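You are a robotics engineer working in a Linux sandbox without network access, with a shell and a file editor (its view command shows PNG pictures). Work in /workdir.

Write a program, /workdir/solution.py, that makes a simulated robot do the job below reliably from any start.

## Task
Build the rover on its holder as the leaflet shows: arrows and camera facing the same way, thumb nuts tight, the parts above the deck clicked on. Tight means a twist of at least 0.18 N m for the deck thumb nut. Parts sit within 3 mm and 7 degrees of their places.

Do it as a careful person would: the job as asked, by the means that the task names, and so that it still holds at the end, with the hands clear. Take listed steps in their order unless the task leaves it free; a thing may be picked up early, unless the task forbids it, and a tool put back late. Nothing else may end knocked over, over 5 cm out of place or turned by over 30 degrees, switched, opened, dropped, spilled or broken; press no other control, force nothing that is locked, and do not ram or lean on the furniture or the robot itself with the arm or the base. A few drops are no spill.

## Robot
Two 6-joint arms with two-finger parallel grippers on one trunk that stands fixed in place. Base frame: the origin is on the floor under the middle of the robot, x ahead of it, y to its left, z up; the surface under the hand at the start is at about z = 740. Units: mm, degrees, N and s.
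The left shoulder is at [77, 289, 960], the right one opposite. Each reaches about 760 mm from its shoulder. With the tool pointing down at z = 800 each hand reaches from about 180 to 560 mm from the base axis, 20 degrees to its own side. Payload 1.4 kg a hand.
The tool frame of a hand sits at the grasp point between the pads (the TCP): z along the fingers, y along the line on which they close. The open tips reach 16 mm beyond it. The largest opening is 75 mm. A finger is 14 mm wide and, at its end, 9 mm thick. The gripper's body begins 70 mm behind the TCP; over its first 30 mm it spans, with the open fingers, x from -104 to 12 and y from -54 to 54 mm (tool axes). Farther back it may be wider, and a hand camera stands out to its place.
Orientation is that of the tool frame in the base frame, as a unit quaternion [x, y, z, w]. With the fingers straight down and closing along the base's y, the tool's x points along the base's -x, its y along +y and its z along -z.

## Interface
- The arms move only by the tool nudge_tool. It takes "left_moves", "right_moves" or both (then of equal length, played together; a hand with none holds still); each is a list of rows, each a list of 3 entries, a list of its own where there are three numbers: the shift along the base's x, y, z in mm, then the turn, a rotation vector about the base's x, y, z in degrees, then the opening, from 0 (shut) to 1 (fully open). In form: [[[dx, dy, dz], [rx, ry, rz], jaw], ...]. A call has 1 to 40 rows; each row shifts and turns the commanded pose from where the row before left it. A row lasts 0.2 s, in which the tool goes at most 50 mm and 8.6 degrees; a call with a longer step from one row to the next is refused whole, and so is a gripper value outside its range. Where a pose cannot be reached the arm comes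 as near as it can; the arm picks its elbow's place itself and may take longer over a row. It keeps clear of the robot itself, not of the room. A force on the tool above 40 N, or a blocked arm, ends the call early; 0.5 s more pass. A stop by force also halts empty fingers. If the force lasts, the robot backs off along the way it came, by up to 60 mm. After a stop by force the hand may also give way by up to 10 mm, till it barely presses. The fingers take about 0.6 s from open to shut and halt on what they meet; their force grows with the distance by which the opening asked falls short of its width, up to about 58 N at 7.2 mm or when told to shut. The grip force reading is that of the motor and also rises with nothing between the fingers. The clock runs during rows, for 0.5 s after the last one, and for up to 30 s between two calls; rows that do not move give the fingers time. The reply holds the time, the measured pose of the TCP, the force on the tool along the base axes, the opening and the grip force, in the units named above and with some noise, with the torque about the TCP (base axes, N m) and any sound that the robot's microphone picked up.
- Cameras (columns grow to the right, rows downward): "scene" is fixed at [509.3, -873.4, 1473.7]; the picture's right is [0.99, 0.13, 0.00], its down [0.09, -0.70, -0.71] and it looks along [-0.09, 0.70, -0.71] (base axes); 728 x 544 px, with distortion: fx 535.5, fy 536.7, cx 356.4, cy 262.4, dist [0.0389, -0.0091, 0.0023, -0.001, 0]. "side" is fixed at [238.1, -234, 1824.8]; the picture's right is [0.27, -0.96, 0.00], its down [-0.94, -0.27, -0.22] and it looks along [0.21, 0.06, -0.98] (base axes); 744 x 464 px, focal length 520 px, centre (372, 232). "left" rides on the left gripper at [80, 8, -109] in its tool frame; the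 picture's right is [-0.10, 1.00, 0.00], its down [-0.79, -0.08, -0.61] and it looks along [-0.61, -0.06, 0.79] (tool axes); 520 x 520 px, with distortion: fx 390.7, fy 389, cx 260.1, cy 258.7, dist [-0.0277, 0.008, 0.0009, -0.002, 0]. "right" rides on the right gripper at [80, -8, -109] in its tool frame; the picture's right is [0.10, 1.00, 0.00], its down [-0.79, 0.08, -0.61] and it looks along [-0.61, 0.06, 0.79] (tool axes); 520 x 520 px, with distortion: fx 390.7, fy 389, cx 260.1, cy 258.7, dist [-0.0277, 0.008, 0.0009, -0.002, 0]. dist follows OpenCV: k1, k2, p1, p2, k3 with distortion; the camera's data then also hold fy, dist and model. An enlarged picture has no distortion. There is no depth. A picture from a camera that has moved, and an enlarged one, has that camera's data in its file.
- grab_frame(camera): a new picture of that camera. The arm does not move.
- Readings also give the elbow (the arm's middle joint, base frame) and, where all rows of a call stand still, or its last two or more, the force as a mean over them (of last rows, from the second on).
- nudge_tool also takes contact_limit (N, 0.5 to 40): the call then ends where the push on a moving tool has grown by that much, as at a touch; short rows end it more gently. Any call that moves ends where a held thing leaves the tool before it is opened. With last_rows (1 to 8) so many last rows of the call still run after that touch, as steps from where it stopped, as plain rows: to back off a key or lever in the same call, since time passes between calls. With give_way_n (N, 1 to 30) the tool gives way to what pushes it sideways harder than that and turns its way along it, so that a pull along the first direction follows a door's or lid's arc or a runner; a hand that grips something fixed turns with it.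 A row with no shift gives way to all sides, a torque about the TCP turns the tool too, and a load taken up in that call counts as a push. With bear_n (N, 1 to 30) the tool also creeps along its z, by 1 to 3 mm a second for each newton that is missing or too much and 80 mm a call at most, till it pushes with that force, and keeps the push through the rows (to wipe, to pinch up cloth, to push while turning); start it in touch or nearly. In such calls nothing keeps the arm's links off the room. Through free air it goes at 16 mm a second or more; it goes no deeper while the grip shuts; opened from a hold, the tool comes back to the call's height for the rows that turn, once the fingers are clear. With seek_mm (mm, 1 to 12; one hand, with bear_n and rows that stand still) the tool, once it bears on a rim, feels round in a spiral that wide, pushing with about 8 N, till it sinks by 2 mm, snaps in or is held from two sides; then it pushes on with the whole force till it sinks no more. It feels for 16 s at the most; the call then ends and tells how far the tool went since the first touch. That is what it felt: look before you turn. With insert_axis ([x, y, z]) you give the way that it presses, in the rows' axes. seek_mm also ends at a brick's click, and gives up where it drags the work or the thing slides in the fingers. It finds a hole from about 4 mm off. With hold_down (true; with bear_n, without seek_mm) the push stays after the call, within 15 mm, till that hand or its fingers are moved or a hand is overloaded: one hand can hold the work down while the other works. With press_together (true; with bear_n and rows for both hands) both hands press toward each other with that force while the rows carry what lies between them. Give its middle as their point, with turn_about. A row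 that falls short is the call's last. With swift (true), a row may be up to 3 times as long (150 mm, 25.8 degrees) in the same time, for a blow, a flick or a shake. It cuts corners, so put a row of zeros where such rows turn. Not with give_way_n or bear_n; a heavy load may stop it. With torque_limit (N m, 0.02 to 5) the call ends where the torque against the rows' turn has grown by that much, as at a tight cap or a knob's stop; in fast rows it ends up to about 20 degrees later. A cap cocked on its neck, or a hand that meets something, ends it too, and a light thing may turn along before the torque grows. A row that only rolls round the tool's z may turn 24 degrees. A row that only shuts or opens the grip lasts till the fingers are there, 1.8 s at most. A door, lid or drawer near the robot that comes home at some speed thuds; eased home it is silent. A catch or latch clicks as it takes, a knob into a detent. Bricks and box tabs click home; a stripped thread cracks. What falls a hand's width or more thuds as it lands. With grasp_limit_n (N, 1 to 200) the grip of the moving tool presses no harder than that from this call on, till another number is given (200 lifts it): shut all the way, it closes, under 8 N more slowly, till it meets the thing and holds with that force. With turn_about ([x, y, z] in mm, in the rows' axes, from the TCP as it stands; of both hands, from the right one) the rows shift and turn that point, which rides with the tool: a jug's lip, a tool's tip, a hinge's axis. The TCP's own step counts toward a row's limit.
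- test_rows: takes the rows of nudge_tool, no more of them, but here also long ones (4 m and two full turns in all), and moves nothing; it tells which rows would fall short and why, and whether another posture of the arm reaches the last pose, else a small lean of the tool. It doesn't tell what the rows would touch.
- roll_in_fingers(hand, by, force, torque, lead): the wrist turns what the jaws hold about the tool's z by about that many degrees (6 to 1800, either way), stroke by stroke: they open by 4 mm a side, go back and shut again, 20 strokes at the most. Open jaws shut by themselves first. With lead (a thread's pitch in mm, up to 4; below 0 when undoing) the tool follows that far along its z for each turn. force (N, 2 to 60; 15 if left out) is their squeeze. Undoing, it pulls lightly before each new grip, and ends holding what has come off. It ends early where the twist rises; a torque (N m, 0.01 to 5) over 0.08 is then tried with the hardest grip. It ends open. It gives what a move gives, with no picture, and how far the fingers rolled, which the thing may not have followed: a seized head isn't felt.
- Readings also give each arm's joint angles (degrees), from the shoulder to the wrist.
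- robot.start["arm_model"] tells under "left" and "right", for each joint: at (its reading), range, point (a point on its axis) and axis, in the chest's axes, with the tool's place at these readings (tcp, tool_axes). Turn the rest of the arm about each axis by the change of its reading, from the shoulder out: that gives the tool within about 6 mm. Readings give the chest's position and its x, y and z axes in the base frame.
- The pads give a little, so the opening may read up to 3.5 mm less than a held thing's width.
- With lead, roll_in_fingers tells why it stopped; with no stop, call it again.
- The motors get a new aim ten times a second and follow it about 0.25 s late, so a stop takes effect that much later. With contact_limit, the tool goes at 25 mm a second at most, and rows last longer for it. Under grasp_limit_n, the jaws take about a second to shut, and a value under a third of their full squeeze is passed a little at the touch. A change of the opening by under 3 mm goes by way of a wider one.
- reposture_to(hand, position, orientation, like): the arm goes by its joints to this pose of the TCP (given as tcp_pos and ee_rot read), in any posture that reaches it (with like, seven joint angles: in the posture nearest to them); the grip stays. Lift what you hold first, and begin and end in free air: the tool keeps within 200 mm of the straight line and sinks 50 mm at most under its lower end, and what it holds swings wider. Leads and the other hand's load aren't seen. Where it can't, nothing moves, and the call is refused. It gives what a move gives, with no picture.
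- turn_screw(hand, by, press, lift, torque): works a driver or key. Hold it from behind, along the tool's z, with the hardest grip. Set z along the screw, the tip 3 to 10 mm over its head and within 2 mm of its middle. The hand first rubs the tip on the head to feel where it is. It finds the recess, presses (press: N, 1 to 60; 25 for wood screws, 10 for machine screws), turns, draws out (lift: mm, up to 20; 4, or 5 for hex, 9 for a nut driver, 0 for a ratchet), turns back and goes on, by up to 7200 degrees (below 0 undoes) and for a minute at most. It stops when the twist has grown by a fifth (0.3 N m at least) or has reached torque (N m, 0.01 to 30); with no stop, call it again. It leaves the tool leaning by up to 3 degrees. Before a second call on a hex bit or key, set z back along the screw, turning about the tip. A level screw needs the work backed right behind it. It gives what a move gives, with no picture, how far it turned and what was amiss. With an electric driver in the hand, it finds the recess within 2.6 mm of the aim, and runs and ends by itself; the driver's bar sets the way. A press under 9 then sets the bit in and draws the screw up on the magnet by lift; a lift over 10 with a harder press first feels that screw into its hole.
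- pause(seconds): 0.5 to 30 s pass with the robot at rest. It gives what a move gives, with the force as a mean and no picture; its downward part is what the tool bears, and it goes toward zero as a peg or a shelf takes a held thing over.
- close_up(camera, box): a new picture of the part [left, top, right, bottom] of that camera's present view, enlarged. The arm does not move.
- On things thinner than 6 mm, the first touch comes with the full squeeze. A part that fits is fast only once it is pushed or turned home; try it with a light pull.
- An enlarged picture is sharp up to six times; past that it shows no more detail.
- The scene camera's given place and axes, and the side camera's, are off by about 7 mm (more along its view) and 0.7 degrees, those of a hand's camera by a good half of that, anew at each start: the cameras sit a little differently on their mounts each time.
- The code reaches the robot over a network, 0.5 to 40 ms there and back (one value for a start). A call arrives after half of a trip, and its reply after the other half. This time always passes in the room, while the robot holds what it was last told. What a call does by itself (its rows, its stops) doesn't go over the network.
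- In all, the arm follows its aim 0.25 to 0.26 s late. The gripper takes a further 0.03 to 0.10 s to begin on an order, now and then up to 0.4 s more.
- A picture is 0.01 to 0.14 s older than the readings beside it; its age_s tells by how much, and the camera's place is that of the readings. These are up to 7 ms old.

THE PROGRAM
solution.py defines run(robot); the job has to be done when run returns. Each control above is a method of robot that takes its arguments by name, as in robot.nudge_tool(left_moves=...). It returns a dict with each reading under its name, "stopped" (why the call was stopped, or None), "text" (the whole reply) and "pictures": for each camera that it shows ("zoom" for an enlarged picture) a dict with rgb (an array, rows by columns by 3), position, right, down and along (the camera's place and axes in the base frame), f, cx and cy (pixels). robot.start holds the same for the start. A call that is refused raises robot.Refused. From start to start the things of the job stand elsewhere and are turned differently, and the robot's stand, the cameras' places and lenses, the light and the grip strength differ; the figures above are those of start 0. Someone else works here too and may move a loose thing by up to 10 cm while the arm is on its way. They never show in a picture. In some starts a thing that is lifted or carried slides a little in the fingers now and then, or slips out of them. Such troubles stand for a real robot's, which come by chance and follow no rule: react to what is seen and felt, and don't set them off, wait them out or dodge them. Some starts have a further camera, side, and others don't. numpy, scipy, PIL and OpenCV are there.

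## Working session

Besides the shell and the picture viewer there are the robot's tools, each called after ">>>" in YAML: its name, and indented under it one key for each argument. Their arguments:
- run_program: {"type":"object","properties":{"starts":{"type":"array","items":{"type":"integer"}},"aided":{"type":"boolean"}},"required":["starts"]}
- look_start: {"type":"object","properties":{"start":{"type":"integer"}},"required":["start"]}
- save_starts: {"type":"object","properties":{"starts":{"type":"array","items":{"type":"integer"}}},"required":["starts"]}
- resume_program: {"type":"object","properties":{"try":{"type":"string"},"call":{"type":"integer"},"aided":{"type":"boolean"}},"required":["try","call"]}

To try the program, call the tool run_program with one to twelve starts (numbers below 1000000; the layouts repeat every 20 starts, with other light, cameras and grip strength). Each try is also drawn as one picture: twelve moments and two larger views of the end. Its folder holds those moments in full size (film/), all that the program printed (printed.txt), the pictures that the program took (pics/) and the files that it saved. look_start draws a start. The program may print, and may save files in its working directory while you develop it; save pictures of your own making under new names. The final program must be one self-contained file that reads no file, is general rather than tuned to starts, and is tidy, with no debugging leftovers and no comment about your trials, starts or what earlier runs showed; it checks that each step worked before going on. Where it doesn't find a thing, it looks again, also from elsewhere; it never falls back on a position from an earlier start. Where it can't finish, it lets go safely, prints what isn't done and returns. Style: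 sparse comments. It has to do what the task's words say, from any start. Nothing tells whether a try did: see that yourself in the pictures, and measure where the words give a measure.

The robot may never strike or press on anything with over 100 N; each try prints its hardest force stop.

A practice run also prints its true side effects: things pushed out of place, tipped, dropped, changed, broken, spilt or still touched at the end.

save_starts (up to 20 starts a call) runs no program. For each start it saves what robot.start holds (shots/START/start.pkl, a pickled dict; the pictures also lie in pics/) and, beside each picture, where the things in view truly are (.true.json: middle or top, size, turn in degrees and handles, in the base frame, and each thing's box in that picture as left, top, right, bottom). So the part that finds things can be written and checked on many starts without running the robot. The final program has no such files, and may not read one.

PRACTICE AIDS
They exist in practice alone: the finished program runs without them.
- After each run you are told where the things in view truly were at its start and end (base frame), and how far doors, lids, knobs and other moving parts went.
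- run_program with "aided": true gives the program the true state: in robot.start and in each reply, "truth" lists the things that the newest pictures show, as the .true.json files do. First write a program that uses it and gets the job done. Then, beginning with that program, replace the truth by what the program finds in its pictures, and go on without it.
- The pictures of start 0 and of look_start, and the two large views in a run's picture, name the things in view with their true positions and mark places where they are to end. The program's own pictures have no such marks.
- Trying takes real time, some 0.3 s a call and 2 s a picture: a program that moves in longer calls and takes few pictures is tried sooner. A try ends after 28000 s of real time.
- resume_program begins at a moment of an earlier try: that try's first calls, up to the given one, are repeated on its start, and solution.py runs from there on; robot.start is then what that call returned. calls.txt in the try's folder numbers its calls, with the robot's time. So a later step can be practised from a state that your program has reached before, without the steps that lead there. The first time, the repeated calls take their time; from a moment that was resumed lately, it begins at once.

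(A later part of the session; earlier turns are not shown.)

```bash
cd /workdir && ls && wc -l src/*.py
```

```text
__pycache__
dev
lib.py
pics
py
resume.txt
runs
shots
solution.py
src
start0
tools
v
    89 src/10_base.py
   137 src/20_shape.py
   149 src/25_parts.py
   256 src/30_fit.py
   168 src/35_table.py
   316 src/40_arm.py
   166 src/45_world.py
   445 src/50_plan.py
    55 src/55_steps.py
   146 src/60_survey.py
   118 src/65_seek.py
   207 src/70_skills.py
   232 src/75_fit_in.py
   190 src/80_main.py
  2674 total
```

```bash
cd /workdir && cat src/50_plan.py
```

```text
# ---------------------------------------------------------------- planning

STEEPEST = 64.0
HOVER = 38.0
SUPPLE = 44.0
EASY = 3.5
EYE = np.array([80.0, 0, -109, 1])


@functools.lru_cache(maxsize=None)
def field(shape):
    return Field(shape, *((1.0, 16) if shape is FINGER else (3.0, 45) if shape.radius > 80 else (1.5, 24)))


def in_frames(T, X):
    return (X.astype(np.float32) - T[:, None, :3, 3].astype(np.float32)) @ T[:, :3, :3].astype(np.float32)


def hand_room(T, gaps, fine, coarse):
    """How far the hand at the poses T is from the table and from points; its body counts as nearer than it is."""
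    lowest = [(T[:, 2, None, :3] * shape.points).sum(-1) + T[:, 2, 3:] - TABLE for shape in (FINGER, BODY)]
    fingers = np.minimum(lowest[0], lowest[0] - 2 * T[:, 2, 1:2] * FINGER.points[:, 1]).min(1) - np.abs(T[:, 2, 1]) * gaps / 2
    X = in_frames(T, fine)
    X[..., 1] = np.abs(X[..., 1]) - np.reshape(gaps, (-1, 1)) / 2
    fingers = np.minimum(fingers, field(FINGER)(X).min(1, initial=15))
    body = np.minimum(lowest[1].min(1) + 3, field(BODY)(in_frames(T, coarse)).min(1, initial=42))
    return np.minimum(fingers, body / 2 - 2)


def link_room(arm, q, points):
    """The same for the wrist and the forearm."""
    joints = chain(arm.side, q)[0][:, 2:5]
    X = np.concatenate([np.linspace(joints[:, 0], joints[:, 1], 6, axis=1), joints[:, 2:]], 1)
    distance = np.minimum(cKDTree(points).query(X, distance_upper_bound=120)[0], X[..., 2] - TABLE)
    return (distance.min(1) - 50) / 2


class Grasps:
    """Tool poses in a kind's frame: one row for each of its twins, one column for each sort of grasp."""

    def __init__(self, kind, poses, widths, costs):
        self.poses, self.widths, self.costs = kind.twins[:, None] @ np.array(poses), np.array(widths), np.array(costs)


@functools.lru_cache(maxsize=None)
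def grasps_of(kind):
    poses, widths, costs = [], [], []
    depths = ((9, 0, 0), (12.5, 0.35, 0), (15.5, 1.6, 3.75)) + ((17, 1.5, 0), (20, 1.7, 2.5)) * (kind is BUTTON)
    for point, axis, width, cost in PINCHES[kind]:
        start = np.c_[np.roll(axis, -1), axis, np.roll(axis, 1)]
        for flip in (0, 180) if kind.period in (180, 360) else (0,):
            for depth, extra, first in depths:
                for R in start @ spin(1, np.arange(first, 360, 7.5)) @ spin(2, flip):
                    poses.append(pose(point - depth * R[:, 2], R))
                    widths.append(width)
                    costs.append(cost + extra)
    poses, widths, own = np.array(poses), np.array(widths), kind.shape.cloud(4)
    X = in_frames(poses, own)
    body = field(BODY)(X).min(1)
    X[..., 1] = np.abs(X[..., 1]) - widths[:, None] / 2
    room = np.where(X[..., 1] > 1, field(FINGER)(X), 20).min(1)
    keep = (room > 2.5) & (body > 8)
    return Grasps(kind, poses[keep], widths[keep], (costs + 0.8 * ramp(-room, -8, -2.5) ** 2)[keep])


def effort(arm, tools, rise=HOVER, steepest=STEEPEST, ease=45.0, care=0.6, least_bend=0):
    """The cost of tool poses by their slant, a stretched elbow and the joints' ends; infinite out of reach."""
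    slant = np.arccos(np.clip(-tools[..., 2, 2], -1, 1)) / DEG
    cost = np.full(slant.shape, np.inf)
    able = slant < steepest
    low, high = (arm.rough_joints(shifted(tools[able], lift * UP)) for lift in (0, rise))
    spare, bend = np.minimum(leeway(low), leeway(high)), np.minimum(low[:, 2], high[:, 2])
    strain = ramp(-spare, -12, 0) ** 2 + 1.5 * ramp(-bend, -64, -27) ** 2 + 2.5 * ramp(-low[:, 2], -42, -28) ** 2
    blind = tools[able][:, 0] @ [56, 0, -76, 1] < 185
    cost[able] = np.where((spare > 1.5) & (bend > least_bend), (slant[able] / ease) ** 2 + care * strain + blind, np.inf)
    return cost


def blindness(world, thing, T, tools):
    """The cost of tool poses from which the camera sees a thing on the table hidden, or too flatly to tell its distance."""
    middle, eyes = apply(T, thing.shape.centre), (tools.reshape(-1, 4, 4) @ EYE)[:, :3]
    X, normals, _ = thing.shape.skin(thing.shape.radius / 5)
    X = apply(T, X[normals @ T[2, :3] > 0.5])
    X, over = X[::1 + len(X) // 7], np.nonzero(eyes[:, 2] > TABLE)[0]
    hidden = np.zeros((len(X), len(eyes)), bool)
    for shape, place in world.bodies(middle, 110, [thing]):
        local = apply(inv(place), eyes[over])
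        hidden[:, over] |= [shape.hides(point, local, 2.0) for point in apply(inv(place), X + 2.5 * UP)]
    return (4 * ramp(hidden.mean(0), 0.3, 1) + 0.6 * ramp(angle(eyes - middle, UP), 66, 84)).reshape(tools.shape[:-2])


def standoff(world, tool, way, gap):
    """The pose to look from before going in by a way; farther back where the hand would be close to something."""
    points = world.points(tool[:3, 3], 400, 7)
    shifts = np.array([k * way + lift * UP for k, lift in ((1, 20), (1.7, 6), (1, 45), (2.4, 6), (1.8, 45), (3.2, 6))])
    path = pose(tool[:3, 3] + np.linspace(way, shifts, 4)[1:], tool[:3, :3])
    rooms = hand_room(path.reshape(-1, 4, 4), gap, points, points).reshape(3, -1)
    return path[-1, np.argmax(np.minimum(rooms[-1], 11) + 3 * np.minimum(rooms.min(0), 3) - 0.2 * np.arange(len(shifts)))]


def turned_from(tool, tools):
    """From 0 for tools that point as this one does, to 1 from about 25 degrees on."""
    return ramp(3 - np.sum(tool[:3, :3] * tools[..., :3, :3], (-2, -1)), 0, 0.2)


def resembles(tool, tools):
    return (norm(tools[..., :3, 3] - tool[:3, 3]) < 12) & (turned_from(tool, tools) < 0.75)


class Site:
    """A thing at a pose where it is to be taken or left, and the room that the hand has there."""

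    def __init__(self, world, thing, T, way_out=(HOVER * UP,), favoured=None, grasps=None, turning=False, **limits):
        self.thing, self.T, self.way_out = thing, T, np.array(way_out)
        self.favoured, self.turning, self.limits = favoured, turning, limits
        self.grasps = grasps or grasps_of(thing.kind)
        self.least = 0.3 if grasps else 1.5
        self.tools, middle = T @ self.grasps.poses, apply(T, thing.shape.centre)
        self.fine, self.coarse = world.points(middle, 125, 5, [thing]), world.points(middle, 420, 12, [thing])
        self.with_own = np.vstack([self.fine, apply(T, thing.shape.cloud(5))])
        self.blind = 0 if grasps or clearance(thing.kind, T) > 22 else blindness(world, thing, T, self.tools)
        self.efforts, self.rated = {}, {}

    def effort(self, arm):
        if arm not in self.efforts:
            cost = effort(arm, self.tools, self.way_out[-1, 2], **self.limits) + self.blind
            if self.turning:
                ahead = np.cumprod([np.roll(cost < np.inf, k, 0) for k in range(17)], 0).sum(0)
                cost += np.where(ahead > 3, 1.6 * ramp(-ahead, -17, -3) ** 2, np.inf)
            cost += sum(0.7 * resembles(tool, self.tools) for tool in self.thing.failures)
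            if self.favoured is not None:
                cost += 0.4 * turned_from(self.favoured, self.tools)
            self.efforts[arm] = cost
        return self.efforts[arm]

    def rate(self, arm, sort):
        """The cheapest use of one sort of grasp here: cost, twin, opening, and the way by which the empty hand comes."""
        if (arm, sort) not in self.rated:
            base, best = self.effort(arm)[:, sort], (np.inf, 0, 0, None)
            for twin in np.argsort(base):
                if base[twin] >= best[0] - 0.05:
                    break
                room, opening, way = self.room(arm, self.tools[twin, sort], self.grasps.widths[sort])
                cost = base[twin] + 1.5 * ramp(-room, -8, 0) ** 2
                if room > self.least and cost < best[0]:
                    best = (cost, twin, opening, way)
            self.rated[arm, sort] = best
        return self.rated[arm, sort]

    def room(self, arm, tool, width):
        shut = hand_room(tool[None], width, self.fine, self.coarse)[0]
        best = (-np.inf, 0, None)
        if shut < self.least:
            return best
        path = np.vstack([np.linspace(a, b, 4)[1:] for a, b in zip([np.zeros(3), *self.way_out], self.way_out)])
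        shut = min(shut, hand_room(pose(tool[:3, 3] + path, tool[:3, :3]), width, self.fine, self.coarse).min(),
                   link_room(arm, arm.rough_joints(tool[None]), np.vstack([CHEST[:1], self.coarse]))[0])
        for spare, way in itertools.product((17, 9), (HOVER * UP, -HOVER * tool[:3, 2])):
            opening = min(width + spare, SPAN)
            tools = pose(tool[:3, 3] + np.linspace(0, 1, 5)[:, None] * way, tool[:3, :3])
            room = min(shut, hand_room(tools, opening, self.with_own, self.coarse).min())
            if room > best[0] + 0.5 and leeway(arm.rough_joints(tools[-1])) > 0.5:
                best = (room, opening, way)
            if best[0] >= min(shut, 6.5):
                break
        return best


class Move:
    """One way to take a thing from one site and leave it at another with the same grasp."""

    def __init__(self, arm, sort, start, end):
        self.arm, self.thing, self.start, self.end = arm, start.thing, start, end
        self.cost, twin, self.opening, self.way_in = start.rate(arm, sort)
        self.grasp, self.width = start.grasps.poses[twin, sort], start.grasps.widths[sort]
        if self.cost < np.inf:
            self.cost += start.grasps.costs[sort] + self.end_at(end, sort, self.grasp)

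    def end_at(self, site, sort, grasp):
        """Leave the thing at this site, if the hand has room there; gives the cost."""
        cost, twin, release, way_back = site.rate(self.arm, sort)
        if cost < np.inf:
            self.end, self.goal, self.release, self.way_back = site, site.tools[twin, sort] @ inv(grasp), release, way_back
        return cost


def best_move(arms, start, end, limit=np.inf):
    """The cheapest Move between two sites that costs less than the limit, if there is one."""
    base = np.array([start.effort(arm).min(0) + end.effort(arm).min(0) + start.grasps.costs for arm in arms])
    best = None
    for k, sort in zip(*np.unravel_index(np.argsort(base, None), base.shape)):
        if base[k, sort] >= limit - 0.05:
            break
        move = Move(arms[k], sort, start, end)
        if move.cost < limit:
            best, limit = move, move.cost
    return best


def taking_cost(world, arms, thing):
    """The least cost of taking a thing with room to spare; up to EASY is no trouble."""
    site = Site(world, thing, thing.T, way_out(world, thing))
    site.least = 4.5
    return min(min(usable(site, arm, site.effort(arm).min(0) + site.grasps.costs, 3).values(), default=99) for arm in arms)


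def way_out(world, thing):
    """Shifts that take a thing off the table: straight up, else out from under what is over it first."""
    X = apply(inv(thing.T), world.points(thing.middle, thing.shape.radius + 100, 4, [thing]))
    back = thing.T[:3, :3].T

    def room(path):
        return field(thing.shape)(X - (path @ back.T)[:, None]).min(initial=20)

    least, rise = min(room(np.zeros((1, 3))), 3) - 0.1, np.linspace(4, HOVER, 9)[:, None] * UP
    if room(rise) >= least:
        return [HOVER * UP]
    for length in (10, 20, 32, 46, 62):
        ends = spin(2, np.arange(0, 360, 15))[:, :, 0] * length + 1.5 * UP
        rooms = [room(end + rise) * (room(np.linspace(0.3, 1, 5)[:, None] * end) >= least - 1.5) for end in ends]
        if max(rooms) > 5:
            return [ends[np.argmax(rooms)], ends[np.argmax(rooms)] + HOVER * UP]
    return [HOVER * UP]


def free_places(world, thing, rover):
    """Places on the open table where a thing can be put down, clear of the others and of the rover."""
    xy = GRID[::8, ::8].reshape(-1, 2)
    radius = norm((thing.shape.points - thing.shape.centre)[:, :2] if thing.T[2, 2] > 0.9 else
                  thing.shape.points - thing.shape.centre).max()
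    others = np.vstack([apply(T, shape.cloud(12))[:, :2] for shape, T in world.bodies(without=[thing])] +
                       [[spot[0]] for spot in world.doubts])
    room = np.minimum(np.minimum(cKDTree(others).query(xy)[0], norm(xy - rover[:2, 3]) - 128), on_map(world.open_table, xy))
    keep = (room > radius + 12) & (norm(xy[:, None] - SHOULDERS).min(1) < 560)
    return xy[keep], 0.5 * ramp(radius - room[keep], -45, -12) + 1.5 * ramp(-xy[keep, 0], -330, -230)


@functools.lru_cache(maxsize=None)
def slant_costs(kind, *down):
    """For each sort of grasp, the cost of its slant where the thing rests that way down on the bare table."""
    grasps, nothing = grasps_of(kind), np.zeros((0, 3))
    tools = kind.resting(np.array(down)) @ grasps.poses
    room = np.array([hand_room(row, np.minimum(grasps.widths + 9, SPAN), nothing, nothing) for row in tools])
    slants = angle(tools[..., :3, 2], -UP)
    return np.where((room > 1.5) & (slants < STEEPEST), (slants / 45) ** 2, np.inf).min(0)


def staged_move(world, arms, thing, start, seat, rover):
    """A Move to a place on the table from which the thing can go to its seat, or else one that brings it nearer to that."""
    kind, grasps, present = thing.kind, start.grasps, thing.kind.posture(thing.T)
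    places, crowding = free_places(world, thing, rover)
    direct = crowding + (norm(places - thing.middle[:2]) + norm(places - rover[:2, 3])) / 1500
    middling = crowding + np.abs(norm(places[:, None] - SHOULDERS) - 380).sum(1) / 500
    handy = present == 0 and norm(thing.middle[:2] - SHOULDERS).max() < 520
    stages = [(0, kind.downs[0], True)] + [(k, kind.downs[k], False) for k in range(present + (not handy))]
    for posture, down, onward in stages + [(0, -UP, False)] * (kind is DRIVE and present == 0):
        errand = direct if onward else middling
        order = np.argsort(errand)[:90 + 110 * (posture > 0)]
        yaws = np.arange(0, 360 if posture else kind.period or 1, 20)
        poses = pose(np.c_[places[order], 0 * order])[:, None] @ np.array([kind.resting(down, yaw=yaw) for yaw in yaws])
        base = grasps.costs + slant_costs(kind, *down)
        firsts = {arm: usable(start, arm, start.effort(arm).min(0) + base, 10) for arm in arms}
        if onward:
            nexts = {arm: usable(seat, arm, seat.effort(arm).min(0) + base, 6) for arm in arms}
        elif posture:
            base = grasps.costs + np.min([slant_costs(kind, *easier) for easier in kind.downs[:posture]], 0)
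            sorts = np.argsort(base + slant_costs(kind, *down))[:6]
            nexts = {arm: {sort: base[sort] for sort in sorts} for arm in arms}
        cost = errand[order, None] + cheapest(firsts, poses, grasps)
        if onward or posture:
            cost += cheapest(nexts, poses, grasps)
        best, limit = None, np.inf
        for tried in range(50):
            i, j = np.unravel_index(np.argmin(cost), cost.shape)
            if cost[i, j] >= limit - 0.15 or best and tried > 13:
                break
            cost[norm(places[order] - places[order[i]]) < 40] += 0.1
            cost[:, j] += 0.05
            cost[i, j] = np.inf
            site = Site(world, thing, poses[i, j])
            move = best_move(arms, start, site)
            total = errand[order[i]] + (move.cost if move else np.inf)
            if move and onward:
                total += getattr(best_move(arms, site, seat), 'cost', np.inf)
            elif move and posture:
                total += min(own + site.rate(arm, sort)[0] for arm in arms for sort, own in nexts[arm].items())
            if total < limit:
                best, limit = move, total
        if best:
            best.cost = limit + (0 if onward else 3)
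            return best
    return None


def resting_site(world, arm, thing, rover, grasps):
    """A near place on the table where a thing can be left with the grasp that the hand has, upright if that can be."""
    kind = thing.kind
    places, crowding = free_places(world, thing, rover)
    errand = crowding + norm(places - thing.middle[:2]) / 400
    order = np.argsort(errand)[:40]
    for down in kind.downs:
        poses = np.array([kind.resting(down, 0, 0, yaw) for yaw in range(0, 360, 20)])
        poses = pose(np.c_[places[order], 0 * order])[:, None] @ poses
        cost = errand[order, None] + cheapest({arm: {0: 0}}, poses, grasps)
        for i, j in list(zip(*np.unravel_index(np.argsort(cost, None), cost.shape)))[:25]:
            site = cost[i, j] < np.inf and Site(world, thing, poses[i, j], grasps=grasps)
            if site and site.rate(arm, 0)[0] < np.inf:
                return site
    return None


def usable(site, arm, base, count):
    """Some cheap sorts of grasp that work at a site, with their costs there."""
    found = {}
    for sort in np.argsort(base):
        if base[sort] == np.inf or len(found) == count:
            break
        if site.rate(arm, sort)[0] < np.inf:
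            found[sort] = site.rate(arm, sort)[0] + site.grasps.costs[sort]
    return found


def cheapest(choices, poses, grasps):
    """For each pose of a thing, the least cost of reaching it with any of the arms' chosen sorts of grasp."""
    cost = np.full(poses.shape[:-2], np.inf)
    for arm, sorts in choices.items():
        for sort, own in sorts.items():
            cost = np.minimum(cost, own + effort(arm, poses[..., None, :, :] @ grasps.poses[:, sort]).min(-1))
    return cost


def fingertip_poses(thing, others):
    """Tool poses that set the shut fingertips on top of a thing, where they touch it, and a cost for a poor place."""
    X, normals, _ = thing.shape.skin(2.5)
    X = X[(normals @ thing.T[2, :3] > 0.75) & ~thing.shape.hides(apply(inv(thing.T), thing.middle + 500 * UP), X)]
    X = apply(thing.T, X)
    support = (norm((X[:, None] - X) * [1, 1, 2]) < 6).sum(1)
    beside = np.where(others[:, 2] > X[:, 2:], norm(X[:, None, :2] - others[:, :2]), 20).min(1, initial=20)
    costs = (1.5 * (norm(X[:, :2] - thing.middle[:2]) / thing.shape.radius) ** 2 + 1.5 * ramp(-support, -15, -3) +
             3 * ramp(-beside, -10, -3))
    order = np.argsort(costs)
    order = order[np.sort(np.unique(np.floor(X[order] / max(thing.shape.radius / 4.5, 5)), axis=0, return_index=True)[1])[:24]]
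    way, slant, roll = (g.ravel() for g in np.meshgrid(range(0, 360, 20), (12, 28, 42, 53, 62), range(0, 360, 30)))
    R = spin(2, way) @ spin(1, 180 - slant) @ spin(2, roll)
    corners = square(7, 9, 16) @ R.transpose(0, 2, 1)
    weights = np.exp(-corners[..., 2:])
    lowest = (corners * weights).sum(1) / weights.sum(1)
    return pose(X[order, None] - lowest, R).reshape(-1, 4, 4), np.repeat(X[order], len(R), 0), np.repeat(costs[order], len(R))


def drag_shifts(world, arms, thing, rover):
    """Shifts along which a thing can slide, with a cost for ending far from the arms or close to other things."""
    X = apply(inv(thing.T), world.points(thing.middle, thing.shape.radius + 110, 5, [thing]))
    shifts = np.vstack([spin(2, np.arange(0, 360, 15))[:, :, 0] * length for length in (25, 50, 80)])
    path = np.linspace(0, 1, 7)[:, None, None] * shifts @ thing.T[:3, :3]
    gaps = field(thing.shape)(X - path[:, :, None])
    room, meeting = gaps.min(-1, initial=22), np.diff((gaps < 1).sum(-1), axis=0).max(0) > 2
    ends = thing.middle + shifts
    inland = (on_map(world.open_table, ends) > thing.shape.radius + 10) & (on_map(world.open_table, ends - shifts / 2) > 15)
    free = (room.min(0) >= np.minimum(room[0], 5) - 1.6) & inland & ~meeting
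    reaches = norm(ends[:, None, :2] - SHOULDERS)
    costs = (2 * ramp(-room[-1], -22, 0) + 2 * ramp(-norm(ends[:, :2] - rover[:2, 3]), -200, -100) +
             np.interp(reaches.min(1), (470, 630, 780), (0, 5.3, 18)) + reaches.max(1) / 200 + 2 * ramp(-ends[:, 0], -330, -230))
    for k in [k for k in np.argsort(costs) if free[k]][:8]:
        moved = Thing(thing.kind, shifted(thing.T, shifts[k]))
        costs[k] -= 1.5 * (taking_cost(world.changed([thing], [moved]), arms, moved) < EASY)
    return shifts[free], costs[free]


def drag_path(arm, tool, shifts, shares):
    """The tool's poses at some shares of each shift; a hand that is stretched out rises as it comes in."""
    tip = apply(tool, [0, 0, 16])
    outward = unit((tip - arm.home[:3, 3]) * [1, 1, 0])
    leans = np.clip(-0.25 * shifts @ outward, 0, max(65 - angle(tool[:3, 2], outward), 0))
    turns = Rotation.from_rotvec(np.outer(np.outer(shares, leans), np.cross(UP, outward)) * DEG).as_matrix()
    return pose(tip + np.multiply.outer(shares, shifts), turns.reshape(len(shares), -1, 3, 3)) @ shifted(tool, -tip)


def best_drag(world, arms, thing, rover, favoured=None):
    """How to draw a thing into the open with the fingertips: the arm, the tool's pose, its way in, and the shift."""
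    fine, coarse = world.points(thing.middle, 190, 5, [thing]), world.points(thing.middle, 460, 12, [thing])
    near = np.vstack([fine[norm(fine - thing.middle) < 110], apply(thing.T, thing.shape.cloud(4))])
    shifts, outcomes = drag_shifts(world, arms, thing, rover)
    tools, spots, pressing = fingertip_poses(thing, fine)
    ahead = (spots - thing.middle) @ unit(shifts).T
    tipping = 0.4 * np.maximum(ahead + 11, 0) if thing.kind is NUT else 1.5 * ramp(ahead, -4, 3) * (thing.shape.radius < 30)
    pressing = pressing + sum(0.7 * resembles(tool, tools) for tool in thing.failures) + blindness(world, thing, thing.T, tools)
    if favoured is not None:
        pressing = pressing + 0.6 * turned_from(favoured, tools)
    best, limit = None, np.inf
    for arm in arms if len(shifts) else ():
        costs = pressing + effort(arm, tools, 22, ease=60)
        hopes = costs + (tipping + outcomes).min(1)
        order = np.argsort(hopes)[:min(np.isfinite(costs).sum(), 6000)]
        tried = 0
        for some in np.array_split(order, 1 + len(order) // 150) if len(order) else ():
            if hopes[some[0]] >= limit or tried > 24:
                break
            rooms = hand_room(shifted(tools[some], 4.5 * UP), 0, near, coarse)
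            for k in some[rooms > 2.5][::3][:6]:
                tried += 1
                tool, ways = tools[k], np.array([24 * UP, -24 * tools[k, :3, 2] + 6 * UP])
                entries = pose(tool[:3, 3] + ways[:, None] * [[0.5], [1]], tool[:3, :3])
                way = ways[np.argmax([hand_room(entry, 0, near, coarse).min() for entry in entries])]
                path = drag_path(arm, tool, shifts, [0.15, 0.4, 0.7, 1])
                rooms = hand_room(shifted(path, 2 * UP).reshape(-1, 4, 4), 0, fine, coarse).reshape(4, -1).min(0)
                able = (rooms > 2) & (leeway(arm.rough_joints(path)).min(0) > 1)
                total = np.where(able, costs[k] + tipping[k] + outcomes + 1.5 * ramp(-rooms, -8, 0) ** 2, np.inf)
                if total.min() < limit and link_room(arm, arm.rough_joints(tool[None]), np.vstack([CHEST[:1], coarse]))[0] > 2:
                    best, limit = (arm, tool, way, shifts[np.argmin(total)]), total.min()
    return best


def route(world, arm, q, held=None, hold=None):
    """Joint angles that lead to q, as low as leaves room for the hand and what it holds."""
    points = world.points(np.array([400, 0, 800]), 1000, 12, [held])
    between = arm.tool_at(np.linspace(arm.q, q, 3 + int(np.abs(q - arm.q).max() / 6)))
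    ends = between[[0, -1], :3, 3]
    best = (-np.inf, None)
    for height in np.arange(ends[:, 2].min(), 1130, 20):
        up, down = (np.arange(12, height - z, 24)[:, None] * UP for z in ends[:, 2])
        across = shifted(between, np.maximum(height - between[:, 2, 3:], 0) * UP)
        tools = [shifted(between[0], d) for d in up] + list(across[1:-1]) + [shifted(between[-1], d) for d in down[::-1]]
        way = np.vstack([arm.nearest_joints(np.array(tools)), q])
        path = np.vstack([arm.q, way])
        steps = 1 + (norm(np.diff(arm.tool_at(path)[:, :3, 3], axis=0)) // 16).astype(int)
        path = np.vstack([np.linspace(a, b, n + 1)[:-1] for a, b, n in zip(path, path[1:], steps)] + [q])
        tools = arm.tool_at(path)
        near = points[cKDTree(tools[:, :3, 3]).query(points, distance_upper_bound=420)[0] < 420]
        near = np.vstack([CHEST[:1], near])
        room = np.minimum(hand_room(tools, max(arm.gap, arm.jaw), near, near), link_room(arm, path, near))
        if held:
            T = tools @ hold
            lowest = apply(T, held.shape.points)[..., 2].min(1) - TABLE
            room = np.minimum(room, np.minimum(field(held.shape)(in_frames(T, near)).min(1), lowest) * 0.7)
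        away = norm(tools[:, None, :3, 3] - ends) + np.abs(path[:, None] - path[[0, -1]]).max(-1)
        wanted = np.minimum(13, (room[[0, -1]] - 2.5 + 0.1 * away).min(1))
        margin = (room - wanted).min()
        if margin > best[0] + 0.5:
            best = (margin, way)
        if margin >= 0:
            return way
    return best[1]
```

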